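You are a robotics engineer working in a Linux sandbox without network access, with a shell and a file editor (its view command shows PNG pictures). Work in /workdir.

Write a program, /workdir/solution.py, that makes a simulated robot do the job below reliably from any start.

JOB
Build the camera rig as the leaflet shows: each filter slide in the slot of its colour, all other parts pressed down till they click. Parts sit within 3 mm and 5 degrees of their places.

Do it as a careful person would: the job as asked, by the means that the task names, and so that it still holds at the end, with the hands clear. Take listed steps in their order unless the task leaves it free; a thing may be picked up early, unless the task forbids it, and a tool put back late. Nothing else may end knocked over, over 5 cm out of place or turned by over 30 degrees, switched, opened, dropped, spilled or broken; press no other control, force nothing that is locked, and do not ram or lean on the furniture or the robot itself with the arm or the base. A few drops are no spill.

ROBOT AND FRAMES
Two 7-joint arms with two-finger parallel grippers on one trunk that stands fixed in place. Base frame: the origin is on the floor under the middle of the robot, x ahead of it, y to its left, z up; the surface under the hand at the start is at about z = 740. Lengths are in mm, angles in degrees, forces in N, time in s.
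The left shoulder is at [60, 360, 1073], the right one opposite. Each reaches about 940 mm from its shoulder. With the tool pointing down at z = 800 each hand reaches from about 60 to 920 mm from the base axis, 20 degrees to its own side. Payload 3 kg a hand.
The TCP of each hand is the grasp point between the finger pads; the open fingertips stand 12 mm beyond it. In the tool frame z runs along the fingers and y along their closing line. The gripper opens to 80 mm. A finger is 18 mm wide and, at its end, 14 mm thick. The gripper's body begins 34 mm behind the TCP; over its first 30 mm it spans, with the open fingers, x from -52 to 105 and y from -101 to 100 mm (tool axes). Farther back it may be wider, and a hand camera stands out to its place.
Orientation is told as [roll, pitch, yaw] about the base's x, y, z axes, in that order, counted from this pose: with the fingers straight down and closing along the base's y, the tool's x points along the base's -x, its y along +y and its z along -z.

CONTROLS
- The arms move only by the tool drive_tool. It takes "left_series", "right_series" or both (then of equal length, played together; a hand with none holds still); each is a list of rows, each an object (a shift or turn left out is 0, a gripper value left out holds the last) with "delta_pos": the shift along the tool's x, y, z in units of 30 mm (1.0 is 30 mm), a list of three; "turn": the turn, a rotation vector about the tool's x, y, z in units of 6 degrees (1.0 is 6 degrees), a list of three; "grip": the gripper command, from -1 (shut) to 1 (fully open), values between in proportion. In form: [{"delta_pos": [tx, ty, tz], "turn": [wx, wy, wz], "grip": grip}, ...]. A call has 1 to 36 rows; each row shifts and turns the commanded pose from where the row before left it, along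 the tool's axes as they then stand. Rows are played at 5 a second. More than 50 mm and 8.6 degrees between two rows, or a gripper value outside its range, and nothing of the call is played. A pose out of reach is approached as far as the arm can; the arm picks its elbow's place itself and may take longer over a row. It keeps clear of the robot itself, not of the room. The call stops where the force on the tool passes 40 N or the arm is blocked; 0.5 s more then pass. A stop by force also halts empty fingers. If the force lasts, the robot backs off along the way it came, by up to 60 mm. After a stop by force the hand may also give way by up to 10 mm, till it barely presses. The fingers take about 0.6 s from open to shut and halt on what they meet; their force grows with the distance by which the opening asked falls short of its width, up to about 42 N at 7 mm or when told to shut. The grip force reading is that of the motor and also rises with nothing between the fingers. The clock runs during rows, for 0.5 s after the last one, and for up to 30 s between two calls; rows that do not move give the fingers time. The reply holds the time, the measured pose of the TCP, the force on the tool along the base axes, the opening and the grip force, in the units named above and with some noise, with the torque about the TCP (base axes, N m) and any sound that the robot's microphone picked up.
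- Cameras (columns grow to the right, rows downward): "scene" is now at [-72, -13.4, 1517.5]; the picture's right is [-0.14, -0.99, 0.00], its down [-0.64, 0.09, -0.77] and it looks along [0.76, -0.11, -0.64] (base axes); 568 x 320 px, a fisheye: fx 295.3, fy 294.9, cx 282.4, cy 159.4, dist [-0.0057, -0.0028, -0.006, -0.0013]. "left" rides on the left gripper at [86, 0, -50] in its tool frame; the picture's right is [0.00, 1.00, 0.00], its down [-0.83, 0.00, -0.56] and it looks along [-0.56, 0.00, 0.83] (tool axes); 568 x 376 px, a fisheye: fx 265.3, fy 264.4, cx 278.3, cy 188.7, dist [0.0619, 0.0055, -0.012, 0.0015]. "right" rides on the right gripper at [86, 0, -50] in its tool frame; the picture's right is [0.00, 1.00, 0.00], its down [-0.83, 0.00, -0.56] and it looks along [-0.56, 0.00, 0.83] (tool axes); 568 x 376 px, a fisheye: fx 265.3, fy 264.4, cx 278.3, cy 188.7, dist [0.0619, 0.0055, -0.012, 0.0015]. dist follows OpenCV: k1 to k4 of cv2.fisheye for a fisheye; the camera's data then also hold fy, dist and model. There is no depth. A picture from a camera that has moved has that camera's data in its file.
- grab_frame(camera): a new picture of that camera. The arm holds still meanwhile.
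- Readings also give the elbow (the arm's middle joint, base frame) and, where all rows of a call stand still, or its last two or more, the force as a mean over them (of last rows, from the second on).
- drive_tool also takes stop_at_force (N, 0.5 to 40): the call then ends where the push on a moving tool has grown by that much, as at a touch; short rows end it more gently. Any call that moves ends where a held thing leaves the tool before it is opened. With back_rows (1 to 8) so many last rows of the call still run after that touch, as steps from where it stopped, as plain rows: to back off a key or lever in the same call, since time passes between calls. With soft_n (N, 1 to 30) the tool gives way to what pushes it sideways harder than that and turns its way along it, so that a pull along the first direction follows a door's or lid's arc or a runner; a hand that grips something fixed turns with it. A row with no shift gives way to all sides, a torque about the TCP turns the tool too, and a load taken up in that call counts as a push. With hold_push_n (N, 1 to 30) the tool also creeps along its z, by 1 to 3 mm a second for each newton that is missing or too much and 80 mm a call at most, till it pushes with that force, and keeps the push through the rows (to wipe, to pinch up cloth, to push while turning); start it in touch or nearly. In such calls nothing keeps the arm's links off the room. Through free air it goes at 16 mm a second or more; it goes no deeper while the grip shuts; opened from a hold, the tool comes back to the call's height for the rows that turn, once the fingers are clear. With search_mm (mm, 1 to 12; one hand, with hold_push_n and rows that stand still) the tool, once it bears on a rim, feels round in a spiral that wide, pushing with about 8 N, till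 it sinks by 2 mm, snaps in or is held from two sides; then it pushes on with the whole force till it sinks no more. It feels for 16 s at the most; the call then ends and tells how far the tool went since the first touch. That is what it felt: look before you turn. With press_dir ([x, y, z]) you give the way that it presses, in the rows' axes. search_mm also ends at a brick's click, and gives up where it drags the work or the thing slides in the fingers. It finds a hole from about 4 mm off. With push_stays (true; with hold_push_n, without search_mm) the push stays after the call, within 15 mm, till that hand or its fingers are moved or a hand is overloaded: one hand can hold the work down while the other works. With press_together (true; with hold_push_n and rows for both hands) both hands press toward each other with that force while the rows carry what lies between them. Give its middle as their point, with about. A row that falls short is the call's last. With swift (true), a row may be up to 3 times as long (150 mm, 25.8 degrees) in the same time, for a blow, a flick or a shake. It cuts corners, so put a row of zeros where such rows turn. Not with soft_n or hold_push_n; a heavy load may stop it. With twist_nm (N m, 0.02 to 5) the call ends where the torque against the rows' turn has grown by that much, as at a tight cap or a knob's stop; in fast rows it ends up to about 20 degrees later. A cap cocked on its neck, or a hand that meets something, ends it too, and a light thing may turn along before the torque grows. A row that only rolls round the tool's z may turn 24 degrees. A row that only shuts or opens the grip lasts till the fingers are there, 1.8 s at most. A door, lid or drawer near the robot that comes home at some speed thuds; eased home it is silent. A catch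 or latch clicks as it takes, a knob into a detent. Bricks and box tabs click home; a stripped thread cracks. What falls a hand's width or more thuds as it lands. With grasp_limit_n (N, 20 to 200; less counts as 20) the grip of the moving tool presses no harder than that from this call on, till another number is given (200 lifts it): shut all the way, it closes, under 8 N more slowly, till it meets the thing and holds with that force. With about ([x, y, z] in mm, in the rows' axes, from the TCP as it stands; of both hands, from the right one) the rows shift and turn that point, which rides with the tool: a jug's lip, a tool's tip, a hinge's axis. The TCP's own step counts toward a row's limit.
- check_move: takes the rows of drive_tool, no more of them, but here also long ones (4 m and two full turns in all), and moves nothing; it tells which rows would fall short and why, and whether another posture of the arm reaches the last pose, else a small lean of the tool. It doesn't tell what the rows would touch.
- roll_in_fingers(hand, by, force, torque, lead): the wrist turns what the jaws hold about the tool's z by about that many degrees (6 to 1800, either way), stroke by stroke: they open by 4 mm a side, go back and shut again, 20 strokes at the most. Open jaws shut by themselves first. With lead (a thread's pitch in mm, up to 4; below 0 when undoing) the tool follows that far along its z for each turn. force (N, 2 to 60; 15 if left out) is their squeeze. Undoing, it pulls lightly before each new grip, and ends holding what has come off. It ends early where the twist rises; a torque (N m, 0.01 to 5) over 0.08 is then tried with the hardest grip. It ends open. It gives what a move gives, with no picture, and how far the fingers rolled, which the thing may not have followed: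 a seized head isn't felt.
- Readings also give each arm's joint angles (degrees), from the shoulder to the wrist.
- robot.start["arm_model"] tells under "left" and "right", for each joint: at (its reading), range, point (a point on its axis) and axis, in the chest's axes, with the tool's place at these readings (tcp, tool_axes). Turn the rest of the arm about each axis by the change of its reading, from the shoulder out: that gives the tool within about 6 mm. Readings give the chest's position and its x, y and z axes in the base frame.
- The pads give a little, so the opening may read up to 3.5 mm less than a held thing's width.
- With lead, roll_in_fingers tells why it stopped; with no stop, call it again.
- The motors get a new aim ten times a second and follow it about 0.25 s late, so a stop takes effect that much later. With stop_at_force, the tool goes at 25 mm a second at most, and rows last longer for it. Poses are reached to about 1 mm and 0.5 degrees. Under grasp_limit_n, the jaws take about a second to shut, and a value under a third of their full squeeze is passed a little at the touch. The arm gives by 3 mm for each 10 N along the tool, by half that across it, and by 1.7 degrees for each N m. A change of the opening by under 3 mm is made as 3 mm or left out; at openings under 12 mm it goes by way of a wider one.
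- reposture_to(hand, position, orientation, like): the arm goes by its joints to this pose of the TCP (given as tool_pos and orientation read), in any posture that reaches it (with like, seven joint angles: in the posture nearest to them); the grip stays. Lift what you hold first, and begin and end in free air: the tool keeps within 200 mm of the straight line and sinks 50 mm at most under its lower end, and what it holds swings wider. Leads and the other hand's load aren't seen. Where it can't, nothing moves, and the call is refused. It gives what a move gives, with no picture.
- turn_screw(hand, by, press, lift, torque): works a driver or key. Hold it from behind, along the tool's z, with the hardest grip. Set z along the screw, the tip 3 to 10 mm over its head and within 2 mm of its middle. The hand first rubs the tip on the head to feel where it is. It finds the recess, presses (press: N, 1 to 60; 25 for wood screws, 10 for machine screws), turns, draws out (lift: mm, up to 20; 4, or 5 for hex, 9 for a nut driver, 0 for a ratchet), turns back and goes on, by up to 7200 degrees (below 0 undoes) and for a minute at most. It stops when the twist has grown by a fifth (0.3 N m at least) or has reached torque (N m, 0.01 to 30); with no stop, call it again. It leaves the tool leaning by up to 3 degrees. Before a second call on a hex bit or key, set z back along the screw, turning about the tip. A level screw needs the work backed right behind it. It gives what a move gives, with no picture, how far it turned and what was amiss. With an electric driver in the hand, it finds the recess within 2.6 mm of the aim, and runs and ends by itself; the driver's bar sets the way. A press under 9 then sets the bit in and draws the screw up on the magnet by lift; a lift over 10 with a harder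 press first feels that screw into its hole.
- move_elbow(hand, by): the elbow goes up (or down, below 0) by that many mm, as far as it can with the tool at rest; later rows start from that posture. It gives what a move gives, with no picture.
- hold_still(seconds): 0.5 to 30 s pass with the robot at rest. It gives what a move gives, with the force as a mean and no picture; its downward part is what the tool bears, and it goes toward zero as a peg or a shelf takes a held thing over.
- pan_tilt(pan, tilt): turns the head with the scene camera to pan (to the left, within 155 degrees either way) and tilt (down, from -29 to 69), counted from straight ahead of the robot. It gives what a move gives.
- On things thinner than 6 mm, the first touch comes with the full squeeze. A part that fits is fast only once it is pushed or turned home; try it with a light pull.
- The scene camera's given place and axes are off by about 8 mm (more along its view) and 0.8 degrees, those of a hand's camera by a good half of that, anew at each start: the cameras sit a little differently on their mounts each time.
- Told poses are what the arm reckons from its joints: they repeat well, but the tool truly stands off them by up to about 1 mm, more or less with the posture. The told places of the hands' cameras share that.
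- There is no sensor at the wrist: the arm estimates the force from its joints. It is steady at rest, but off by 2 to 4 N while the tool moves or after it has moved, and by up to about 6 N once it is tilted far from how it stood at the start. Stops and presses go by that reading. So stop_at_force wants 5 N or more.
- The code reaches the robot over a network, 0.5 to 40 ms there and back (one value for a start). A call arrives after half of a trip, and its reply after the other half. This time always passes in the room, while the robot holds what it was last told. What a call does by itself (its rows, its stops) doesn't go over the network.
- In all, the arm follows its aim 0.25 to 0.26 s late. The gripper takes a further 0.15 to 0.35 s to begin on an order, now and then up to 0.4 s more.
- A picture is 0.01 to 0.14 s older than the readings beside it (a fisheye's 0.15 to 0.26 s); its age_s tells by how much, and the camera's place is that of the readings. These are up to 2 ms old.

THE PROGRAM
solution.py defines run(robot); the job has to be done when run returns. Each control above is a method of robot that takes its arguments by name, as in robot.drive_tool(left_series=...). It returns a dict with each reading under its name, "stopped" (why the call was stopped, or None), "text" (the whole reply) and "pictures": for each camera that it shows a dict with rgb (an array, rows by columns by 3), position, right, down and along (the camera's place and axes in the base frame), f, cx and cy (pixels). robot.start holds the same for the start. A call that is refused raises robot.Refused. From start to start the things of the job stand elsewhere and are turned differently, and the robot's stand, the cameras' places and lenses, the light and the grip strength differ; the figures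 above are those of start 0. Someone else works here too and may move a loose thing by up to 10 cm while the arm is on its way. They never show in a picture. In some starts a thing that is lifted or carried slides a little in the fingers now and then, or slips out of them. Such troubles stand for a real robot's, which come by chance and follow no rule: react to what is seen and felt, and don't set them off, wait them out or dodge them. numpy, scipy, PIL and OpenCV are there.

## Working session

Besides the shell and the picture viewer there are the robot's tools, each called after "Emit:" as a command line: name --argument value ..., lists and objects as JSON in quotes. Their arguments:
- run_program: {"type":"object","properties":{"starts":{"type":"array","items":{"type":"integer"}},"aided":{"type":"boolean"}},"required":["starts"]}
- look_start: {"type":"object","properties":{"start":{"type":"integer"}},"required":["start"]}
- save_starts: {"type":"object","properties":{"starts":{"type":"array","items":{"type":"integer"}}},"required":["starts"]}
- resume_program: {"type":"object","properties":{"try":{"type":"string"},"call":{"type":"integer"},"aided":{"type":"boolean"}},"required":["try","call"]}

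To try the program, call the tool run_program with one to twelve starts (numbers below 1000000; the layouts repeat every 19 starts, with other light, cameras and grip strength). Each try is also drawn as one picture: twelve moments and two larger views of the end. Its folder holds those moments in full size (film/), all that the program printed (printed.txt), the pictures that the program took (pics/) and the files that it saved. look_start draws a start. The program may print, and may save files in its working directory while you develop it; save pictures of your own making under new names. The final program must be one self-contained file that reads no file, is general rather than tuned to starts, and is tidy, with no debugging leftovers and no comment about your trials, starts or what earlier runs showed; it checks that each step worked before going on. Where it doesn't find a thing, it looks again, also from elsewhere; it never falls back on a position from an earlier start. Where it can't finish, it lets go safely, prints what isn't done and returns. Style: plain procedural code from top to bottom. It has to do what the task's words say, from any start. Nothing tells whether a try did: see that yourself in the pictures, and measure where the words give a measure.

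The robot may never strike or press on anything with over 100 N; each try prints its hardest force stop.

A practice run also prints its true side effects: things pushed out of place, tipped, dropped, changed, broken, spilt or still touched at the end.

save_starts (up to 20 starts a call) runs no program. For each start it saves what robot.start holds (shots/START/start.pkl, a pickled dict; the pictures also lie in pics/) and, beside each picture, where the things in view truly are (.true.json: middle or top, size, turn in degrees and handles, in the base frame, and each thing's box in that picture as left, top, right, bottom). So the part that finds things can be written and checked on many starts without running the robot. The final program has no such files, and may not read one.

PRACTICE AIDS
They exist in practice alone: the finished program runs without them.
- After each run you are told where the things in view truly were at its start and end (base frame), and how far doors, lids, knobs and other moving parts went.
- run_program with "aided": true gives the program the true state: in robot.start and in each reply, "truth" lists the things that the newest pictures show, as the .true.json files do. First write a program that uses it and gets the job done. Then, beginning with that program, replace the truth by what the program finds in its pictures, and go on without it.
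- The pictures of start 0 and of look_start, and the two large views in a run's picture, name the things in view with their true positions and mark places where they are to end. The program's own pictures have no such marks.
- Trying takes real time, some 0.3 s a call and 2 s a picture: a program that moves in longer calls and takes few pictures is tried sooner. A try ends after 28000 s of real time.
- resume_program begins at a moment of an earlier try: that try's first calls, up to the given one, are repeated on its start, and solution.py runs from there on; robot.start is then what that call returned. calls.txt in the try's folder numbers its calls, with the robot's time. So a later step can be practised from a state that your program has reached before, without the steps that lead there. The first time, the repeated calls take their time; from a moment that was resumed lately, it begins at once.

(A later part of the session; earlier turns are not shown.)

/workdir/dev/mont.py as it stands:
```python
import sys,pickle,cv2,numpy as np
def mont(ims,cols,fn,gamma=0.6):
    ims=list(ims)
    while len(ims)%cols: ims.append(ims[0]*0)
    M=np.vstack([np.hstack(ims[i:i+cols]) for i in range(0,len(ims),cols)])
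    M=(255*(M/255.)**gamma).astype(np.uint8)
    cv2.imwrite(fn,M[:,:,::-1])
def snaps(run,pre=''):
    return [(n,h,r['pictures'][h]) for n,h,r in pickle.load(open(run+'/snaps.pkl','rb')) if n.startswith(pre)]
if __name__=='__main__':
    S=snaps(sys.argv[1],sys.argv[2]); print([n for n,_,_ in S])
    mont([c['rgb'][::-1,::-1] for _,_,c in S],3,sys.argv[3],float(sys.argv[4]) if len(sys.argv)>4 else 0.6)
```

```bash
cd /workdir && cat dev/mv.py dev/kin0.py dev/dims.py dev/ba.py dev/tab.py
```

```text
import numpy as np, pickle, cv2
from scipy.spatial.transform import Rotation as Rot
R0=np.diag([-1.,1,-1])
def ori2R(o): return Rot.from_euler('xyz',o,degrees=True).as_matrix()@R0
def R2ori(R): return Rot.from_matrix(R@R0).as_euler('xyz',degrees=True)
class S: pass
st=S()
def init(robot):
    st.robot=robot; st.last=robot.start; st.n=0; st.saved=[]
def pose(h): return np.array(st.last[h+'_tool_pos'],float), ori2R(st.last[h+'_orientation'])
def rows_to(p0,Ra,p1,Rb,step=40,turn=8,grip=None):
    rv=Rot.from_matrix(Ra.T@Rb).as_rotvec()
    n=max(1,int(np.ceil(max(np.linalg.norm(p1-p0)/step,np.degrees(np.linalg.norm(rv))/turn))))
    out=[];R=Ra
    for i in range(n):
        r={'delta_pos':list(map(float,R.T@(p1-p0)/n/30)),'turn':list(map(float,np.degrees(rv)/n/6))}
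        if grip is not None: r['grip']=grip
        out.append(r); R=R@Rot.from_rotvec(rv/n).as_matrix()
    return out
def goto(h,p,R,step=40,turn=8,grip=None,**kw):
    p0,Ra=pose(h)
    rows=rows_to(p0,Ra,np.array(p,float),R,step,turn,grip)
    for i in range(0,len(rows),36):
        st.last=st.robot.drive_tool(**{h+'_series':rows[i:i+36]},**kw)
    p2,R2=pose(h)
    print('goto',h,np.round(p,1),'err',np.round(p2-p,1),round(np.degrees(Rot.from_matrix(R2.T@R).magnitude()),2),st.last['stopped'],st.last[h+'_joint angles'],list(st.last.get('pictures',{})))
    return st.last
CAMP=np.array([86,0,-50.]); CAMR=np.array([[0,1,0],[-0.8275,0,-0.5614],[-0.5614,0,0.8275]]).T
def look_pose(target,dist,az,el,roll=0):
    a=np.array([np.cos(np.radians(az))*np.cos(np.radians(el)),np.sin(np.radians(az))*np.cos(np.radians(el)),-np.sin(np.radians(el))])
    r=np.array([-np.sin(np.radians(az)),np.cos(np.radians(az)),0]); d=np.cross(a,r)
    C=np.array([r,d,a]).T@Rot.from_euler('z',roll,degrees=True).as_matrix()
    R=Rot.from_matrix(C@CAMR.T).as_matrix()
    return np.array(target)-a*dist-R@CAMP,R
def snap(h,name):
    r=st.robot.grab_frame(camera=h)
    st.saved.append((name,h,r))
    return r
def save(fn='snaps.pkl'):
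    pickle.dump(st.saved,open(fn,'wb'))
def rz(a):
    c,s,o=np.cos(a),np.sin(a),np.zeros_like(a)
    return np.stack([c,-s,o,s,c,o,o,o,o+1],-1).reshape(np.shape(a)+(3,3))
def ry(a):
    c,s,o=np.cos(a),np.sin(a),np.zeros_like(a)
    return np.stack([c,o,s,o,o+1,o,-s,o,c],-1).reshape(np.shape(a)+(3,3))
SH={'left':np.array([60,360,1073.]),'right':np.array([60,-360,1073.])}
SG={'left':np.array([-1,1,-1,1,-1,1,-1.]),'right':np.ones(7)}
LIM=np.array([[-164.0, 164.0], [-99.0, 99.0], [-164.0, 164.0], [6.0, 174.0], [-164.0, 164.0], [-33.0, 179.0], [-209.0, 119.0]])
UP=np.array([82.5,0,316]);FO=np.array([-82.5,0,384]);HA=np.array([-88,0,207.])
def fk(h,q):
    a=np.radians(np.asarray(q,float)*SG[h]); a=np.moveaxis(a,-1,0)
    R3=rz(a[0])@ry(a[1])@rz(a[2]); E=SH[h]+R3@UP; R4=R3@ry(a[3]); W=E+R4@FO
    R6=R4@rz(a[4])@ry(a[5]); return W+R6@HA,R6@rz(a[6]),E,W
def ik(h,p,R,q7=np.arange(-205,116,4.)):
    a7=np.radians(q7)*SG[h][6]
    R6=R@rz(-a7); v=p-R6@HA-SH[h]; d2=(v*v).sum(-1)
    with np.errstate(invalid='ignore'):
        a4=np.arccos((d2-UP@UP-FO@FO)/(2*np.linalg.norm(UP)*np.linalg.norm(FO)))+np.arctan2(UP[0],UP[2])-np.arctan2(FO[0],FO[2])
        v4=ry(-a4)@UP+FO; v6=np.einsum('nij,ni->nj',R6,v); out=[]
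        for s in (1,-1):
            a6=s*np.arccos(v4[:,2]/np.hypot(v6[:,0],v6[:,2]))-np.arctan2(v6[:,0],v6[:,2]); a6=(a6+2)%(2*np.pi)-2
            u=np.einsum('nij,nj->ni',ry(a6),v6); a5=(np.arctan2(v4[:,1],v4[:,0])-np.arctan2(u[:,1],u[:,0])+np.pi)%(2*np.pi)-np.pi
            R3=R6@ry(-a6)@rz(-a5)@ry(-a4)
            for t in (1,-1):
                out.append(np.stack([np.arctan2(t*R3[:,1,2],t*R3[:,0,2]),t*np.arccos(R3[:,2,2]),np.arctan2(t*R3[:,2,1],-t*R3[:,2,0]),a4,a5,a6,a7],1))
    q=np.degrees(np.vstack(out))*SG[h]
    return q[((q>LIM[:,0]+3)&(q<LIM[:,1]-3)).all(1)]
def best_ik(h,p,R,near=None):
    q=ik(h,np.array(p,float),R)
    if not len(q): return None
    E=fk(h,q)[2]
    c=(((q-LIM.mean(1))/(LIM[:,1]-LIM[:,0])*2)**6).sum(1)-E[:,2]/500+(abs(q[:,0])/100)**2
    if near is not None: c=c+((q-near)**2).sum(1)/200**2
    return q[np.argmin(c)]
def repose(h,p,R):
    q=best_ik(h,p,R,np.array(st.last[h+'_joint angles']))
    if q is None: print('no ik',h,p); return False
    t=st.last['clock']; q0=np.array(st.last[h+'_joint angles'])
    try: st.last=st.robot.reposture_to(hand=h,position=[float(x) for x in p],orientation=[float(x) for x in R2ori(R)],like=[float(x) for x in q])
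    except st.robot.Refused as e: print('refused',h,np.round(p),np.round(q),e); return False
    p2,R2=pose(h)
    print('repose',h,np.round(p),'err',np.round(p2-p,1),round(np.degrees(Rot.from_matrix(R2.T@R).magnitude()),2),'dq',np.round(st.last[h+'_joint angles']-q,1),'max',round(abs(q-q0).max()),'dt',round(st.last['clock']-t,1),st.last['stopped'])
    return True
def wait(h,n=2,grip=None):
    st.last=st.robot.drive_tool(**{h+'_series':[{} if grip is None else {'grip':grip}]*n})
def snap(h,name):
    r=st.robot.grab_frame(camera=h); r['state']={k:v for k,v in st.last.items() if k not in('pictures',)}
    st.saved.append((name,h,r))
    return r
SRC={
'stand':'''box(-150, 150, ~58, 0, ~12, GREY, ~2) + box(~-60, ~38, ~41, ~14, ~43, GREY, 2)
 + box(~88, ~133, ~41, ~15, ~35, GREY, 1.5) + box(~-128, ~-78, ~41, ~15, ~35, GREY, 1.5)
 + rim(~-56, ~34, ~26.5, ~43, ~47, ~3, SILVER) + rim(~89, ~132, ~34, ~35, ~39, ~3, SILVER)
 + rim(~-124.5, ~-82, ~29, ~35, ~49, ~3, BLACK)
 + sum((rod(0, ~-147, ~147, (s * ~30, ~25), ~7.5, SILVER) for s in (1, -1)), [])
 + rod(1, ~-50, -41, (~-104, ~25), ~7, RED) + rod(1, ~-50, -41, (~111, ~25), ~7, RED)
 + [loft(*[[(~50, -10, z), (~74, 0, z), (~50, 10, z)] for z in (12, 12.2)], SILVER)]''',
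'camera':'''box(-40, 40, ~22, ~0, ~8, SILVER) + box(~-49, ~39, ~28, ~8, ~70, GREY, ~3)
 + rim(~-37, ~27, ~17.5, ~70, ~76, ~3, SILVER) + rod(0, 39, ~44, (0, 39), ~23, SILVER, 20)
 + rod(0, 44, ~56, (0, 39), ~23, BLACK, 20) + rod(0, 56, ~101, (0, 39), ~25, BLACK, 20, 2)
 + box(~-13, ~30, 28.1, ~29, ~48.5, BLACK) + rod(1, -28.1, 28.1, (~-30, ~41.5), ~6.3, RED)''',
'battery':'''box(-18, 18, ~26, 0, ~3, BLACK) + box(-17.5, 17.5, ~25.5, 3, ~70, BLACK, ~1)
 + box(-15.5, 15.5, 25.6, ~56, ~66, GREEN)''',
'handle':'''box(-28, 28, ~14, ~0, ~6, SILVER) + box(~4, ~24, ~10, 6, 25, BLACK, 1) + box(~4, ~43, ~16, ~25, ~43, BLACK, 1)
 + rim(~3.5, ~43.5, ~17, ~43, ~49, ~3, SILVER) + box(~-50, 4, ~11, ~26, ~42, WOOD, ~4)''',
'monitor':'''box(-16, 16, ~13, ~0, ~6, SILVER) + box(-8, 8, ~6, 6, 14, BLACK) + box(~-46, ~46, ~8, ~14, ~71, BLACK, ~2)''',
'matte':'''box(~-18, ~18, ~31, ~0, ~8, SILVER) + box(~-18.5, ~18.5, ~46, ~8, 14, BLACK)
 + window(~-18.5, ~-15.5, 46, 14, ~89, ~14, ~5, ~10, BLACK) + window(~-4, ~4, 46, 14, ~89, ~14, ~5, ~10, BLACK) + window(~15.5, ~18.5, 46, 14, ~89, ~14, ~5, ~10, BLACK)
 + hood(18.5, ~36.5, (~46, ~9, ~89), (~58, ~9, ~89), ~2.5, BLACK)
 + sum((box(-18.5, 18.5, 2, 14, 89, BLACK, y=s * ~44) + box(~-17, ~-3, 2.3, ~57, ~90, ORANGE, y=s * ~44.2) + box(~3, ~17, 2.3, ~57, ~90, BLUE, y=s * ~44.2) for s in (1, -1)), [])''',
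'blue':'''window(-3, 3, ~40, 0, ~71, ~8, ~8, ~8, BLUE) + box(-3, 3, ~14, 71, ~98, BLUE)''',
'orange':'''window(-3, 3, ~40, 0, ~71, ~8, ~8, ~8, ORANGE) + box(-3, 3, ~14, 71, ~98, ORANGE)''',
'holder':'''box(-42, 42, ~50, 0, ~5, GREY) + rim(~-31, ~-17, ~45, 5, ~21, ~3, GREY) + rim(~17, ~31, ~45, 5, ~21, ~3, GREY)''',
}
import sys,re,pickle,time; sys.path.insert(0,'dev')
for f in ('a_head','b_solids','d_vision'): exec(open(f'src/{f}.py').read())
np.set_printoptions(precision=2,suppress=True,linewidth=200)
WORLD=Record(table=740)
from mont import snaps
from dims import SRC
PAT=r'~(-?[\d.]+)'
def build(src,th):
    it=iter(th); return eval('('+re.sub(PAT,lambda m:'(%r)'%float(next(it)),src)+')')
def text(src,th):
    it=iter(th); return re.sub(PAT,lambda m:'~%.1f'%next(it),src)
def overlay(v,edges,q=None,s=3,crop=None):
    im=(255*np.clip(v.image*0.85,0,1)**0.6).astype(np.uint8)
    P=np.vstack([e.pixels for e in edges]); c=(P.min(0)+P.max(0))/2
    if crop is None: crop=max((P.max(0)-P.min(0)).max()+20,60)
    s=560/crop; M=np.array([[s,0,280-s*c[0]],[0,s,280-s*c[1]]])
    im=cv2.warpAffine(im,M,(560,560),flags=cv2.INTER_CUBIC)
    for k,e in enumerate(edges):
        for i,p in enumerate(e.pixels):
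            g=1 if q is None else q[k][i]
            cv2.circle(im,tuple(np.round((p@M[:,:2].T+M[:,2])*16).astype(int)),16,(0,255,0) if g>0.4 else (255,0,0),-1,cv2.LINE_AA,4)
    return im[::-1,::-1]
def ba(items,cal,free_dims=True,iters=(4,3,2,1.5,1,1,0.8,0.8),occl={},vsig=(0.4,0.08)):
    # items: name -> Record(src,th,T,views)
    allv=list({id(v):v for it in items.values() for v in it.views}.values())
    idx={};n=0
    for h in cal: idx[h]=np.arange(n,n+6); n+=6
    for k,it in items.items(): idx[k]=np.arange(n,n+6); n+=6; idx[k,'d']=np.arange(n,n+len(it.th)); n+=len(it.th)
    for v in allv: idx[id(v)]=np.arange(n,n+6); n+=6; v.err=getattr(v,'err',np.zeros(6))
    for width in iters:
        H=np.zeros((n,n)); g=np.zeros(n); stat={}
        for v in allv:
            x=cal[v.cal]+v.err; v.frame=v.told@pose(x[:3],turn(x[3:]))
        for k,it in items.items(): it.m=model_of(build(it.src,it.th))
        for k,it in items.items():
            m=it.m; piv=carry(it.T,m.middle)
            # derivative of sample points: by moving planes
            D=[]
            for j in range(len(it.th)):
                th=it.th.copy(); th[j]+=0.01; S=build(it.src,th)
                N=np.vstack([s.normals for s in S]); O=np.hstack([s.offsets for s in S]); rad=np.array([s.radius for s in S])[m.owner]
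                D.append((N,O,rad))
            own=np.repeat(np.arange(len(m.first)),np.diff(np.r_[m.first,len(m.normals)]))
            F=[np.argmax((m.sides[:,a]@m.normals.T)-10*(own[None]!=m.owner[:,None]),1) for a in (0,1)]
            A=np.linalg.inv(np.stack([m.sides[:,0],m.sides[:,1],m.along],1))
            dc=[]
            for N,O,rad in D:
                rhs=np.stack([O[f]-rad-(N[f]*m.core).sum(1) for f in F]+[0*rad],1)
                dc.append((np.einsum('nij,nj->ni',A,rhs)/0.01,(rad-m.radius[:,0])/0.01))
            R=[];Q=[];it.dbg=[]
            for v in it.views:
                e=visible_edges(m,it.T,v,[(items[o].m,items[o].T) for o in occl.get(k,())])
                if len(e.pixels)<5: continue
                st,pl=edge_peaks(v,e,int(width*2+2)); off,q=nearest_peak(st,pl,np.zeros(len(st)),width)
                J=edge_motion(v,e,piv); Jc=-edge_motion(v,e,v.frame[:3,3]); Jc=np.hstack([Jc[:,:3]@v.frame[:3,:3],Jc[:,3:]@v.frame[:3,:3]])
                sh=J[:,:3]@it.T[:3,:3]; out=unit(carry(inverse(it.T),e.points)-m.core[e.index])
                Jd=np.stack([(sh*(a[e.index]+b[e.index,None]*out)).sum(1) for a,b in dc],1) if len(dc) else np.zeros((len(J),0))
                JJ=np.hstack([J,Jd,Jc,Jc]); ii=np.r_[idx[k],idx[k,'d'],idx[v.cal],idx[id(v)]]; w=q*e.weight
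                H[np.ix_(ii,ii)]+=JJ.T@(JJ*w[:,None]); g[ii]+=JJ.T@(w*off)
                R.append(off[q>0.3]);Q.append((w.sum(),e.weight.sum())); it.dbg.append((v,e,q))
            stat[k]=(round(np.sum(Q,0)[0]/np.sum(Q,0)[1],2).item(),round(np.median(abs(np.hstack(R))),2).item())
        for h in cal: H[idx[h],idx[h]]+=1/np.array([5,5,5,.6,.6,.6])**2; g[idx[h]]-=cal[h]/np.array([5,5,5,.6,.6,.6])**2
        for v in allv:
            p=1/np.repeat(vsig,3)**2*4; H[idx[id(v)],idx[id(v)]]+=p; g[idx[id(v)]]-=p*v.err
        for k,it in items.items():
            H[idx[k],idx[k]]+=0.01; p=1/1.5**2 if free_dims and width<3 else 1e5
            H[idx[k,'d'],idx[k,'d']]+=p; g[idx[k,'d']]-=(it.th-it.th0)*min(p,1/1.5**2)
        x=np.linalg.solve(H,g)
        for h in cal: cal[h]=cal[h]+x[idx[h]]
        for v in allv: v.err=v.err+x[idx[id(v)]]
        for k,it in items.items(): it.T=nudge(it.T,x[idx[k]],carry(it.T,it.m.middle)); it.th=it.th+x[idx[k,'d']]
        print(width,stat)
def item(k,T,views):
    th=np.array([float(a) for a in re.findall(PAT,SRC[k])]); return Record(src=SRC[k],th=th,th0=th.copy(),T=T,views=views)
def sheet(ims,cols,fn):
    ims=list(ims)
    while len(ims)%cols: ims.append(ims[0]*0)
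    cv2.imwrite(fn,np.vstack([np.hstack(ims[i:i+cols]) for i in range(0,len(ims),cols)])[:,:,::-1])
if __name__=='__main__':
    V=[]
    for n,h,c in snaps('runs/006_start3'):
        v=view_of(c); v.name=n; v.cal=h; v.hands=[]; v.valid[255:,:215]=0; v.valid[255:,345:]=0; v.valid[350:]=0; V.append(v)
    cal={'left':np.array([3.6,1.0,-0.3,-0.12,0.48,-0.1]),'right':np.array([-1.8,-2.2,-4.3,-0.66,-0.16,0.03])}
    def at(c,yaw,R,mid): return pose(c,turn(Z*yaw)@R)@pose(-np.array(mid,float))
    vs=lambda p:[v for v in V if v.name.startswith(p)]
    items={'stand':item('stand',at([606,27,740],42,np.eye(3),[0,0,0]),vs('stand')),
     'camera':item('camera',at([523,316,768],54,turn(X*90),[26,0,38.5]),vs('box')),
     'battery':item('battery',at([687,386,758],48,turn(Y*90),[0,0,35]),vs('block')),
     'handle':item('handle',at([675,233,756],-154,turn(-Y*5)@turn(X*90),[-3,0,24.5]),vs('carry')),
     'monitor':item('monitor',at([651,-179,751],5,turn(X*94),[0,0,35.5]),vs('field')),
     'matte':item('matte',at([475,-269,767.5],-78,turn(-Y*90),[9,0,44.5]),vs('matte')),
     'holder':item('holder',at([580,-402,740],-59,np.eye(3),[0,0,0]),vs('slot')),
     'blue':item('blue',at([568,-381,745],-59,np.eye(3),[0,0,0]),vs('slot')),
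     'orange':item('orange',at([592,-422,745],-59,np.eye(3),[0,0,0]),vs('slot'))}
    ba(items,cal,occl={'holder':['blue','orange'],'blue':['holder','orange'],'orange':['holder','blue']},iters=(4,4,3,2,1.5,1,1,1,.8,.8))
    print(cal); print(np.std([v.err for v in V],0))
    for k,it in items.items():
        print(k,carry(it.T,it.m.middle),it.T[2],'low',carry(it.T,it.m.corners)[:,2].min().round(2)); print(text(it.src,it.th))
        sheet([overlay(v,[e],[q]) for v,e,q in it.dbg[:9]],3,f'dev/fit_{k}.png')
    pickle.dump(({k:it.T for k,it in items.items()},cal),open('dev/ba.pkl','wb'))
import json,glob,pickle
import numpy as np, cv2
for s in range(19):
    T={}
    for c in ['scene','left','right']:
        for t in json.load(open(f'shots/{s}/pics/000_{c}.true.json'))['things']:
            T[t['name']]=t
    d=pickle.load(open(f'shots/{s}/start.pkl','rb'))
    print('---',s,d['left_tool_pos'],d['right_tool_pos'],d['head pan, tilt'],d['chest position'])
    for n in sorted(T):
        t=T[n]; print('   %-22s'%n,t['centre'],t['size'],t['yaw'],t['tilt'],t['foot_top_z'],{k:v for k,v in t.items() if k not in('name','centre','size','yaw','tilt','foot_top_z','box')} or '')
ims=[pickle.load(open(f'shots/{s}/start.pkl','rb'))['pictures']['scene']['rgb'] for s in range(19)]
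ims.append(ims[0]*0)
for k in range(2):
    sub=ims[k*10:k*10+10]
    sub+= [ims[-1]]*2
    M=np.vstack([np.hstack(sub[i*3:i*3+3]) for i in range(4)])
    cv2.imwrite(f'dev/m{k}.png',M[:,:,::-1])
```

```bash
cd /workdir && python3 dev/tab.py | cut -c1-130 | head -230; cat solution.py | head -150 | tail -70
```

```text
--- 0 [574.7, 179.7, 1011.9] [598.7, -256.0, 1041.0] [-8.3, 40.0] [0.1, 0.3, 1073.0]
   block battery          [689.0, 312.0, 758.0] [36.0, 52.0, 70.0] -146.0 90 [740.0, 776.0] 
   blue filter slide      [610.0, -445.0, 794.0] [6.0, 80.0, 98.0] -83.0 0 [745.0, 843.0] 
   box camera             [470.0, 250.0, 768.0] [150.0, 56.0, 77.0] 168.0 90 [740.0, 796.0] 
   camera table stand     [554.0, 2.0, 764.0] [300.0, 116.0, 49.0] 3.0 0 [740.0, 789.0] 
   carrying handle        [781.0, -116.0, 756.0] [94.0, 34.0, 49.0] 106.0 90 [735.0, 777.0] 
   field monitor          [679.0, -268.0, 751.0] [92.0, 26.0, 71.0] 161.0 94 [735.0, 766.0] 
   matte box              [828.0, -399.0, 767.0] [55.0, 116.0, 89.0] 79.0 90 [740.0, 795.0] 
   orange filter slide    [615.0, -493.0, 794.0] [6.0, 80.0, 98.0] -83.0 0 [745.0, 843.0] 
   slotted holder         [613.0, -469.0, 750.0] [84.0, 100.0, 21.0] -83.0 0 [740.0, 761.0] 
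--- 1 [499.2, 250.7, 1032.1] [495.4, -208.7, 1024.6] [-4.3, 50.5] [-0.1, 0.2, 1072.9]
   block battery          [817.0, 343.0, 758.0] [36.0, 52.0, 70.0] 33.0 90 [740.0, 776.0] 
   blue filter slide      [618.0, -378.0, 794.0] [6.0, 80.0, 98.0] -108.0 0 [745.0, 843.0] 
   box camera             [591.0, 220.0, 768.0] [150.0, 56.0, 77.0] 153.0 90 [740.0, 796.0] 
   camera table stand     [576.0, -51.0, 764.0] [300.0, 116.0, 49.0] 162.0 0 [740.0, 789.0] 
   carrying handle        [704.0, 103.0, 756.0] [94.0, 34.0, 49.0] 9.0 90 [735.0, 777.0] 
   field monitor          [742.0, -414.0, 751.0] [92.0, 26.0, 71.0] -109.0 94 [735.0, 766.0] 
   matte box              [592.0, -238.0, 767.0] [55.0, 116.0, 89.0] -107.0 90 [740.0, 795.0] 
   orange filter slide    [603.0, -423.0, 794.0] [6.0, 80.0, 98.0] -108.0 0 [745.0, 843.0] 
   slotted holder         [611.0, -401.0, 750.0] [84.0, 100.0, 21.0] -108.0 0 [740.0, 761.0] 
--- 2 [512.8, 124.0, 1097.1] [511.8, -237.0, 1068.5] [-9.9, 50.9] [0.1, -0.1, 1072.9]
   block battery          [827.0, 175.0, 758.0] [36.0, 52.0, 70.0] -25.0 90 [740.0, 776.0] 
   blue filter slide      [570.0, -382.0, 794.0] [6.0, 80.0, 98.0] -83.0 0 [745.0, 843.0] 
   box camera             [468.0, 176.0, 768.0] [150.0, 56.0, 77.0] 13.0 90 [740.0, 796.0] 
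   camera table stand     [545.0, -84.0, 764.0] [300.0, 116.0, 49.0] 86.0 0 [740.0, 789.0] 
   carrying handle        [599.0, 190.0, 756.0] [94.0, 34.0, 49.0] -85.0 90 [735.0, 777.0] 
   field monitor          [815.0, -447.0, 751.0] [92.0, 26.0, 71.0] -10.0 94 [735.0, 766.0] 
   matte box              [729.0, -127.0, 767.0] [55.0, 116.0, 89.0] 112.0 90 [740.0, 795.0] 
   orange filter slide    [575.0, -430.0, 794.0] [6.0, 80.0, 98.0] -83.0 0 [745.0, 843.0] 
   slotted holder         [572.0, -406.0, 750.0] [84.0, 100.0, 21.0] -83.0 0 [740.0, 761.0] 
--- 3 [559.0, 358.8, 1034.8] [647.2, -211.5, 999.3] [-8.2, 50.5] [-0.0, 0.1, 1072.7]
   block battery          [687.0, 386.0, 758.0] [36.0, 52.0, 70.0] 48.0 90 [740.0, 776.0] 
   blue filter slide      [568.0, -381.0, 794.0] [6.0, 80.0, 98.0] -59.0 0 [745.0, 843.0] 
   box camera             [523.0, 316.0, 768.0] [150.0, 56.0, 77.0] 54.0 90 [740.0, 796.0] 
   camera table stand     [606.0, 27.0, 764.0] [300.0, 116.0, 49.0] 42.0 0 [740.0, 789.0] 
   carrying handle        [675.0, 233.0, 756.0] [94.0, 34.0, 49.0] -154.0 90 [735.0, 777.0] 
   field monitor          [651.0, -179.0, 751.0] [92.0, 26.0, 71.0] 5.0 94 [735.0, 766.0] 
   leaflet                [917.0, -25.0, 873.0] [420.0, 193.0, 265.0] -91.0 0 [740.0, 1005.0] 
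   matte box              [475.0, -269.0, 767.0] [55.0, 116.0, 89.0] -78.0 90 [740.0, 795.0] 
   orange filter slide    [592.0, -422.0, 794.0] [6.0, 80.0, 98.0] -59.0 0 [745.0, 843.0] 
   slotted holder         [580.0, -402.0, 750.0] [84.0, 100.0, 21.0] -59.0 0 [740.0, 761.0] 
--- 4 [407.3, 54.1, 1089.0] [524.0, -290.9, 1090.3] [-18.3, 57.3] [-0.0, 0.0, 1073.0]
   block battery          [781.0, 312.0, 758.0] [36.0, 52.0, 70.0] -42.0 90 [740.0, 776.0] 
   blue filter slide      [612.0, -501.0, 794.0] [6.0, 80.0, 98.0] -77.0 0 [745.0, 843.0] 
   box camera             [630.0, 153.0, 768.0] [150.0, 56.0, 77.0] -155.0 90 [740.0, 796.0] 
   camera table stand     [616.0, -196.0, 764.0] [300.0, 116.0, 49.0] -171.0 0 [740.0, 789.0] 
   carrying handle        [638.0, -18.0, 756.0] [94.0, 34.0, 49.0] 43.0 90 [735.0, 777.0] 
   field monitor          [882.0, -314.0, 751.0] [92.0, 26.0, 71.0] -100.0 94 [735.0, 766.0] 
   matte box              [557.0, -365.0, 767.0] [55.0, 116.0, 89.0] -135.0 90 [740.0, 795.0] 
   orange filter slide    [623.0, -547.0, 794.0] [6.0, 80.0, 98.0] -77.0 0 [745.0, 843.0] 
   slotted holder         [618.0, -524.0, 750.0] [84.0, 100.0, 21.0] -77.0 0 [740.0, 761.0] 
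--- 5 [544.8, 185.4, 995.0] [466.4, -248.2, 1044.6] [-24.0, 65.0] [0.1, -0.0, 1073.0]
   block battery          [588.0, 142.0, 758.0] [36.0, 52.0, 70.0] 41.0 90 [740.0, 776.0] 
   blue filter slide      [621.0, -471.0, 794.0] [6.0, 80.0, 98.0] -100.0 0 [745.0, 843.0] 
   box camera             [625.0, 269.0, 768.0] [150.0, 56.0, 77.0] -162.0 90 [740.0, 796.0] 
   camera table stand     [545.0, -57.0, 764.0] [300.0, 116.0, 49.0] 174.0 0 [740.0, 789.0] 
   carrying handle        [719.0, 137.0, 756.0] [94.0, 34.0, 49.0] -17.0 90 [735.0, 777.0] 
   field monitor          [730.0, -292.0, 751.0] [92.0, 26.0, 71.0] -135.0 94 [735.0, 766.0] 
   matte box              [461.0, -341.0, 784.0] [55.0, 116.0, 89.0] -72.0 0 [740.0, 829.0] 
   orange filter slide    [613.0, -518.0, 794.0] [6.0, 80.0, 98.0] -100.0 0 [745.0, 843.0] 
   slotted holder         [617.0, -495.0, 750.0] [84.0, 100.0, 21.0] -100.0 0 [740.0, 761.0] 
--- 6 [441.3, 332.2, 1045.5] [552.5, -129.6, 1070.1] [16.7, 48.7] [0.1, -0.1, 1073.0]
   block battery          [619.0, 511.0, 758.0] [36.0, 52.0, 70.0] 101.0 90 [740.0, 776.0] 
   blue filter slide      [655.0, -316.0, 794.0] [6.0, 80.0, 98.0] -66.0 0 [745.0, 843.0] 
   box camera             [740.0, 145.0, 768.0] [150.0, 56.0, 77.0] 92.0 90 [740.0, 796.0] 
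   camera table stand     [522.0, 258.0, 764.0] [300.0, 116.0, 49.0] -137.0 0 [740.0, 789.0] 
   carrying handle        [720.0, -45.0, 756.0] [94.0, 34.0, 49.0] -139.0 90 [735.0, 777.0] 
   field monitor          [725.0, -191.0, 751.0] [92.0, 26.0, 71.0] 92.0 94 [735.0, 766.0] 
   matte box              [566.0, -46.0, 767.0] [55.0, 116.0, 89.0] 56.0 90 [740.0, 795.0] 
   orange filter slide    [675.0, -360.0, 794.0] [6.0, 80.0, 98.0] -66.0 0 [745.0, 843.0] 
   slotted holder         [665.0, -338.0, 750.0] [84.0, 100.0, 21.0] -66.0 0 [740.0, 761.0] 
--- 7 [581.8, 205.2, 1043.3] [530.9, -262.9, 1065.4] [7.8, 41.1] [0.1, 0.0, 1073.0]
   block battery          [761.0, 213.0, 758.0] [36.0, 52.0, 70.0] 171.0 90 [740.0, 776.0] 
   blue filter slide      [673.0, -363.0, 794.0] [6.0, 80.0, 98.0] -85.0 0 [745.0, 843.0] 
   box camera             [560.0, 290.0, 768.0] [150.0, 56.0, 77.0] -135.0 90 [740.0, 796.0] 
   camera table stand     [531.0, -11.0, 764.0] [300.0, 116.0, 49.0] 127.0 0 [740.0, 789.0] 
   carrying handle        [759.0, 60.0, 756.0] [94.0, 34.0, 49.0] -104.0 90 [735.0, 777.0] 
   field monitor          [783.0, -187.0, 751.0] [92.0, 26.0, 71.0] 147.0 94 [735.0, 766.0] 
   matte box              [653.0, -241.0, 767.0] [55.0, 116.0, 89.0] -104.0 90 [740.0, 795.0] 
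   orange filter slide    [677.0, -411.0, 794.0] [6.0, 80.0, 98.0] -85.0 0 [745.0, 843.0] 
   slotted holder         [675.0, -387.0, 750.0] [84.0, 100.0, 21.0] -85.0 0 [740.0, 761.0] 
--- 8 [515.1, 107.4, 1009.6] [455.5, -249.6, 1061.7] [-11.3, 47.8] [-0.0, 0.2, 1073.1]
   block battery          [458.0, 2.0, 758.0] [36.0, 52.0, 70.0] -17.0 90 [740.0, 776.0] 
   blue filter slide      [520.0, -488.0, 794.0] [6.0, 80.0, 98.0] -65.0 0 [745.0, 843.0] 
   box camera             [489.0, 312.0, 768.0] [150.0, 56.0, 77.0] -15.0 90 [740.0, 796.0] 
   camera table stand     [632.0, -9.0, 764.0] [300.0, 116.0, 49.0] -91.0 0 [740.0, 789.0] 
   carrying handle        [758.0, -83.0, 756.0] [94.0, 34.0, 49.0] 48.0 90 [735.0, 777.0] 
   field monitor          [812.0, -415.0, 751.0] [92.0, 26.0, 71.0] 67.0 94 [735.0, 766.0] 
   matte box              [569.0, -315.0, 767.0] [55.0, 116.0, 89.0] 45.0 90 [740.0, 795.0] 
   orange filter slide    [540.0, -532.0, 794.0] [6.0, 80.0, 98.0] -65.0 0 [745.0, 843.0] 
   slotted holder         [530.0, -510.0, 750.0] [84.0, 100.0, 21.0] -65.0 0 [740.0, 761.0] 
--- 9 [547.1, 221.2, 998.2] [384.7, -626.1, 993.9] [-5.4, 37.9] [-0.1, 0.1, 1072.9]
   block battery          [676.0, 344.0, 758.0] [36.0, 52.0, 70.0] -112.0 90 [740.0, 776.0] 
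   blue filter slide      [766.0, -371.0, 794.0] [6.0, 80.0, 98.0] -56.0 0 [745.0, 843.0] 
   box camera             [505.0, 235.0, 768.0] [150.0, 56.0, 77.0] 88.0 90 [740.0, 796.0] 
   camera table stand     [624.0, -23.0, 764.0] [300.0, 116.0, 49.0] 117.0 0 [740.0, 789.0] 
   carrying handle        [937.0, 316.0, 756.0] [94.0, 34.0, 49.0] -115.0 90 [735.0, 777.0] 
   field monitor          [761.0, -264.0, 751.0] [92.0, 26.0, 71.0] -179.0 94 [735.0, 766.0] 
   matte box              [471.0, -313.0, 767.0] [55.0, 116.0, 89.0] -170.0 90 [740.0, 795.0] 
   orange filter slide    [792.0, -411.0, 794.0] [6.0, 80.0, 98.0] -56.0 0 [745.0, 843.0] 
--- 10 [662.9, 168.1, 1039.1] [588.7, -337.4, 1073.4] [3.3, 37.7] [0.1, -0.0, 1072.9]
   block battery          [827.0, 65.0, 758.0] [36.0, 52.0, 70.0] -2.0 90 [740.0, 776.0] 
   blue filter slide      [618.0, -550.0, 794.0] [6.0, 80.0, 98.0] -98.0 0 [745.0, 843.0] 
   box camera             [722.0, 177.0, 768.0] [150.0, 56.0, 77.0] 3.0 90 [740.0, 796.0] 
   camera table stand     [523.0, -61.0, 764.0] [300.0, 116.0, 49.0] 159.0 0 [740.0, 789.0] 
   carrying handle        [811.0, 293.0, 756.0] [94.0, 34.0, 49.0] 115.0 90 [735.0, 777.0] 
   field monitor          [570.0, -283.0, 751.0] [92.0, 26.0, 71.0] 39.0 94 [735.0, 766.0] 
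   leaflet                [820.0, -215.0, 873.0] [420.0, 193.0, 265.0] -92.0 0 [740.0, 1005.0] 
   matte box              [397.0, -421.0, 767.0] [55.0, 116.0, 89.0] -90.0 90 [740.0, 795.0] 
   orange filter slide    [612.0, -598.0, 794.0] [6.0, 80.0, 98.0] -98.0 0 [745.0, 843.0] 
   slotted holder         [615.0, -574.0, 750.0] [84.0, 100.0, 21.0] -98.0 0 [740.0, 761.0] 
--- 11 [460.9, 234.1, 1074.2] [601.8, -274.9, 1011.0] [7.1, 43.4] [0.1, 0.1, 1072.8]
   block battery          [431.0, 98.0, 758.0] [36.0, 52.0, 70.0] 131.0 90 [740.0, 776.0] 
   blue filter slide      [743.0, -348.0, 794.0] [6.0, 80.0, 98.0] -88.0 0 [745.0, 843.0] 
   box camera             [530.0, 373.0, 768.0] [150.0, 56.0, 77.0] 165.0 90 [740.0, 796.0] 
   camera table stand     [643.0, -8.0, 764.0] [300.0, 116.0, 49.0] -39.0 0 [740.0, 789.0] 
   carrying handle        [682.0, 268.0, 756.0] [94.0, 34.0, 49.0] 45.0 90 [735.0, 777.0] 
   field monitor          [516.0, -518.0, 751.0] [92.0, 26.0, 71.0] -100.0 94 [735.0, 766.0] 
   matte box              [456.0, -266.0, 767.0] [55.0, 116.0, 89.0] -56.0 90 [740.0, 795.0] 
   orange filter slide    [745.0, -396.0, 794.0] [6.0, 80.0, 98.0] -88.0 0 [745.0, 843.0] 
   slotted holder         [744.0, -372.0, 750.0] [84.0, 100.0, 21.0] -88.0 0 [740.0, 761.0] 
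--- 12 [590.1, 198.1, 1091.2] [522.0, -202.4, 1069.2] [4.4, 51.5] [0.1, -0.1, 1073.0]
   block battery          [834.0, 295.0, 758.0] [36.0, 52.0, 70.0] 66.0 90 [740.0, 776.0] 
   blue filter slide      [550.0, -392.0, 794.0] [6.0, 80.0, 98.0] -78.0 0 [745.0, 843.0] 
   box camera             [604.0, 155.0, 768.0] [150.0, 56.0, 77.0] 91.0 90 [740.0, 796.0] 
   camera table stand     [529.0, -86.0, 764.0] [300.0, 116.0, 49.0] -45.0 0 [740.0, 789.0] 
   carrying handle        [462.0, 256.0, 756.0] [94.0, 34.0, 49.0] -96.0 90 [735.0, 777.0] 
   field monitor          [692.0, -433.0, 751.0] [92.0, 26.0, 71.0] -3.0 94 [735.0, 766.0] 
   leaflet                [843.0, 5.0, 873.0] [420.0, 193.0, 265.0] -90.0 0 [740.0, 1005.0] 
   matte box              [574.0, -293.0, 784.0] [55.0, 116.0, 89.0] -109.0 0 [740.0, 829.0] 
   orange filter slide    [559.0, -439.0, 794.0] [6.0, 80.0, 98.0] -78.0 0 [745.0, 843.0] 
   slotted holder         [554.0, -415.0, 750.0] [84.0, 100.0, 21.0] -78.0 0 [740.0, 761.0] 
--- 13 [609.6, 248.1, 1072.2] [583.4, -176.6, 1001.0] [19.6, 58.8] [-0.1, -0.0, 1073.1]
   block battery          [685.0, 232.0, 758.0] [36.0, 52.0, 70.0] 23.0 90 [740.0, 776.0] 
   blue filter slide      [636.0, -265.0, 794.0] [6.0, 80.0, 98.0] -87.0 0 [745.0, 843.0] 
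   box camera             [562.0, 426.0, 768.0] [150.0, 56.0, 77.0] 53.0 90 [740.0, 796.0] 
   camera table stand     [667.0, -49.0, 764.0] [300.0, 116.0, 49.0] -124.0 0 [740.0, 789.0] 
   carrying handle        [839.0, 270.0, 756.0] [94.0, 34.0, 49.0] -24.0 90 [735.0, 777.0] 
   field monitor          [869.0, -93.0, 751.0] [92.0, 26.0, 71.0] -64.0 94 [735.0, 766.0] 
   matte box              [953.0, -269.0, 767.0] [55.0, 116.0, 89.0] 12.0 90 [740.0, 795.0] 
   orange filter slide    [638.0, -313.0, 794.0] [6.0, 80.0, 98.0] -87.0 0 [745.0, 843.0] 
   slotted holder         [637.0, -289.0, 750.0] [84.0, 100.0, 21.0] -87.0 0 [740.0, 761.0] 
--- 14 [541.6, 375.5, 990.0] [658.2, -178.8, 1031.2] [-9.0, 30.3] [0.0, -0.1, 1073.1]
   block battery          [828.0, 393.0, 758.0] [36.0, 52.0, 70.0] -24.0 90 [740.0, 776.0] 
   blue filter slide      [600.0, -391.0, 794.0] [6.0, 80.0, 98.0] -118.0 0 [745.0, 843.0] 
   box camera             [670.0, 464.0, 768.0] [150.0, 56.0, 77.0] 74.0 90 [740.0, 796.0] 
   camera table stand     [594.0, 128.0, 764.0] [300.0, 116.0, 49.0] -170.0 0 [740.0, 789.0] 
   carrying handle        [494.0, 336.0, 756.0] [94.0, 34.0, 49.0] -100.0 90 [735.0, 777.0] 
   field monitor          [763.0, -98.0, 751.0] [92.0, 26.0, 71.0] -23.0 94 [735.0, 766.0] 
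   leaflet                [942.0, -25.0, 873.0] [420.0, 193.0, 265.0] -88.0 0 [740.0, 1005.0] 
   matte box              [597.0, -116.0, 767.0] [55.0, 116.0, 89.0] -126.0 90 [740.0, 795.0] 
   orange filter slide    [578.0, -434.0, 794.0] [6.0, 80.0, 98.0] -118.0 0 [745.0, 843.0] 
   slotted holder         [589.0, -413.0, 750.0] [84.0, 100.0, 21.0] -118.0 0 [740.0, 761.0] 
--- 15 [666.2, 179.0, 1065.0] [498.4, -335.1, 1044.4] [-23.6, 45.5] [0.1, -0.0, 1072.9]
   block battery          [699.0, 258.0, 758.0] [36.0, 52.0, 70.0] 37.0 90 [740.0, 776.0] 
   blue filter slide      [625.0, -459.0, 794.0] [6.0, 80.0, 98.0] -73.0 0 [745.0, 843.0] 
   box camera             [555.0, 146.0, 768.0] [150.0, 56.0, 77.0] -11.0 90 [740.0, 796.0] 
   camera table stand     [521.0, -174.0, 764.0] [300.0, 116.0, 49.0] 40.0 0 [740.0, 789.0] 
   carrying handle        [738.0, 102.0, 756.0] [94.0, 34.0, 49.0] -73.0 90 [735.0, 777.0] 
   field monitor          [734.0, -94.0, 751.0] [92.0, 26.0, 71.0] 141.0 94 [735.0, 766.0] 
   matte box              [736.0, -306.0, 767.0] [55.0, 116.0, 89.0] 1.0 90 [740.0, 795.0] 
   orange filter slide    [639.0, -505.0, 794.0] [6.0, 80.0, 98.0] -73.0 0 [745.0, 843.0] 
   slotted holder         [632.0, -482.0, 750.0] [84.0, 100.0, 21.0] -73.0 0 [740.0, 761.0] 
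--- 16 [620.6, 297.8, 1019.4] [600.1, -185.4, 1051.1] [3.8, 48.1] [0.1, -0.0, 1072.9]
   block battery          [671.0, 486.0, 758.0] [36.0, 52.0, 70.0] -138.0 90 [740.0, 776.0] 
   blue filter slide      [655.0, -343.0, 794.0] [6.0, 80.0, 98.0] -108.0 0 [745.0, 843.0] 
   box camera             [483.0, 283.0, 768.0] [150.0, 56.0, 77.0] -162.0 90 [740.0, 796.0] 
   camera table stand     [517.0, -2.0, 764.0] [300.0, 116.0, 49.0] -153.0 0 [740.0, 789.0] 
   carrying handle        [803.0, 100.0, 756.0] [94.0, 34.0, 49.0] -13.0 90 [735.0, 777.0] 
   field monitor          [737.0, -29.0, 751.0] [92.0, 26.0, 71.0] -91.0 94 [735.0, 766.0] 
   matte box              [587.0, -210.0, 767.0] [55.0, 116.0, 89.0] -155.0 90 [740.0, 795.0] 
   orange filter slide    [639.0, -389.0, 794.0] [6.0, 80.0, 98.0] -108.0 0 [745.0, 843.0] 
   slotted holder         [647.0, -366.0, 750.0] [84.0, 100.0, 21.0] -108.0 0 [740.0, 761.0] 
--- 17 [626.7, 260.4, 1059.2] [507.2, -189.2, 999.8] [-12.5, 42.0] [-0.1, 0.1, 1072.8]
   block battery          [499.0, 143.0, 758.0] [36.0, 52.0, 70.0] 78.0 90 [740.0, 776.0] 
   blue filter slide      [662.0, -520.0, 794.0] [6.0, 80.0, 98.0] -71.0 0 [745.0, 843.0] 
   box camera             [739.0, 143.0, 768.0] [150.0, 56.0, 77.0] 84.0 90 [740.0, 796.0] 
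   camera table stand     [535.0, -40.0, 764.0] [300.0, 116.0, 49.0] 8.0 0 [740.0, 789.0] 
   carrying handle        [615.0, 345.0, 756.0] [94.0, 34.0, 49.0] -47.0 90 [735.0, 777.0] 
   field monitor          [658.0, -417.0, 751.0] [92.0, 26.0, 71.0] -102.0 94 [735.0, 766.0] 
   leaflet                [924.0, -150.0, 873.0] [420.0, 193.0, 265.0] -90.0 0 [740.0, 1005.0] 
   matte box              [673.0, -280.0, 767.0] [55.0, 116.0, 89.0] 116.0 90 [740.0, 795.0] 
   orange filter slide    [678.0, -565.0, 794.0] [6.0, 80.0, 98.0] -71.0 0 [745.0, 843.0] 
--- 18 [509.2, 210.2, 1065.0] [603.6, -320.8, 996.9] [-2.7, 52.3] [-0.1, 0.1, 1073.0]
   block battery          [814.0, 337.0, 758.0] [36.0, 52.0, 70.0] -8.0 90 [740.0, 776.0] 
   blue filter slide      [537.0, -421.0, 794.0] [6.0, 80.0, 98.0] -78.0 0 [745.0, 843.0] 
   box camera             [655.0, 264.0, 768.0] [150.0, 56.0, 77.0] 169.0 90 [740.0, 796.0] 
   camera table stand     [633.0, 44.0, 764.0] [300.0, 116.0, 49.0] -16.0 0 [740.0, 789.0] 
   carrying handle        [699.0, -138.0, 756.0] [94.0, 34.0, 49.0] 120.0 90 [735.0, 777.0] 
   field monitor          [684.0, -283.0, 751.0] [92.0, 26.0, 71.0] -145.0 94 [735.0, 766.0] 
   leaflet                [924.0, -55.0, 873.0] [420.0, 193.0, 265.0] -92.0 0 [740.0, 1005.0] 
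   matte box              [526.0, -267.0, 767.0] [55.0, 116.0, 89.0] 98.0 90 [740.0, 795.0] 
   orange filter slide    [547.0, -468.0, 794.0] [6.0, 80.0, 98.0] -78.0 0 [745.0, 843.0] 
   slotted holder         [542.0, -445.0, 750.0] [84.0, 100.0, 21.0] -78.0 0 [740.0, 761.0] 
            a6=s*np.arccos(v4[:,2]/np.hypot(v6[:,0],v6[:,2]))-np.arctan2(v6[:,0],v6[:,2]); a6=(a6+2)%(2*np.pi)-2
            u=np.einsum('nij,nj->ni',ry(a6),v6); a5=(np.arctan2(v4[:,1],v4[:,0])-np.arctan2(u[:,1],u[:,0])+np.pi)%(2*np.pi)-np.pi
            R3=R6@ry(-a6)@rz(-a5)@ry(-a4)
            for t in (1,-1):
                out.append(np.stack([np.arctan2(t*R3[:,1,2],t*R3[:,0,2]),t*np.arccos(R3[:,2,2]),np.arctan2(t*R3[:,2,1],-t*R3[:,2,0]),a4,a5,a6,a7],1))
    q=np.degrees(np.vstack(out))*SG[h]
    return q[((q>LIM[:,0]+3)&(q<LIM[:,1]-3)).all(1)]
def best_ik(h,p,R,near=None):
    q=ik(h,np.array(p,float),R)
    if not len(q): return None
    E=fk(h,q)[2]
    c=(((q-LIM.mean(1))/(LIM[:,1]-LIM[:,0])*2)**6).sum(1)-E[:,2]/500+(abs(q[:,0])/100)**2
    if near is not None: c=c+((q-near)**2).sum(1)/200**2
    return q[np.argmin(c)]
def repose(h,p,R):
    q=best_ik(h,p,R,np.array(st.last[h+'_joint angles']))
    if q is None: print('no ik',h,p); return False
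    t=st.last['clock']; q0=np.array(st.last[h+'_joint angles'])
    try: st.last=st.robot.reposture_to(hand=h,position=[float(x) for x in p],orientation=[float(x) for x in R2ori(R)],like=[float(x) for x in q])
    except st.robot.Refused as e: print('refused',h,np.round(p),np.round(q),e); return False
    p2,R2=pose(h)
    print('repose',h,np.round(p),'err',np.round(p2-p,1),round(np.degrees(Rot.from_matrix(R2.T@R).magnitude()),2),'dq',np.round(st.last[h+'_joint angles']-q,1),'max',round(abs(q-q0).max()),'dt',round(st.last['clock']-t,1),st.last['stopped'])
    return True
def wait(h,n=2,grip=None):
    st.last=st.robot.drive_tool(**{h+'_series':[{} if grip is None else {'grip':grip}]*n})
def snap(h,name):
    r=st.robot.grab_frame(camera=h); r['state']={k:v for k,v in st.last.items() if k not in('pictures',)}
    st.saved.append((name,h,r))
    return r
def view(h,name,c,d,az,el):
    p,R=look_pose(c,d,az,el)
    up=np.array([0,0,max(20,930-p[2])])
    if best_ik(h,p,R) is None or best_ik(h,p+up,R) is None: print('skip',name,az,el); return
    p0,R0_=pose(h)
    if p0[2]<925: goto(h,[p0[0],p0[1],930],R0_)
    if not repose(h,p+up,R): return
    st.last=st.robot.drive_tool(**{h+'_series':rows_to(*pose(h),p,R,30)+[{}]*3})
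    if st.last['stopped']: print(st.last['stopped'])
    snap(h,'%s_%d_%d'%(name,az,el))
def run(robot):
    init(robot)
    np.set_printoptions(precision=2,suppress=True,linewidth=200)
    T={t['name']:t for t in robot.start['truth']}
    def upd():
        if st.saved:
            for t in st.saved[-1][2]['truth']: T[t['name']]=t
    goto('right',[400,-550,1100],ori2R([0,0,0]))
    h='left'
    for nm,d in (('box camera',170),('block battery',140),('carrying handle',135)):
        y0=T[nm]['yaw']
        for k in range(8):
            upd(); view(h,nm,np.array(T[nm]['centre']),d,y0+45*k,(38,84)[k%2==0 and k<4] if k%2==0 else 52)
        for k in (0,2):
            upd(); view(h,nm,np.array(T[nm]['centre']),d,y0+45*k,38)
    def stand(h):
        s=np.array(T['camera table stand']['centre']); d=np.array([np.cos(np.radians(42)),np.sin(np.radians(42)),0])
        for k,az,el,dist in ((100,90,84,150),(0,90,84,170),(-100,90,84,150),(-80,0,40,180),(-60,45,45,200),(0,90,35,190),(60,135,45,200),(80,180,40,180),(60,225,45,200),(0,270,35,190),(-60,315,45,200),(0,0,80,300)):
            view(h,'stand'+h[0]+str(k),s+d*k,dist,42+az,el)
    stand(h)
    repose(h,[450,500,1100],ori2R([0,0,0]))
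    h='right'
    stand(h)
    for nm,d in (('field monitor',140),('matte box',175),('slotted holder',190)):
        y0=T[nm]['yaw']
        for k in range(8):
            upd(); c=np.array(T[nm]['centre'])+[0,0,40*(nm[0]=='s')]
            view(h,nm,c,d,y0+45*k,(38,84)[k%2==0 and k<4] if k%2==0 else 52)
        for k in (0,2):
            view(h,nm,c,d,y0+45*k,38)
    save()
```

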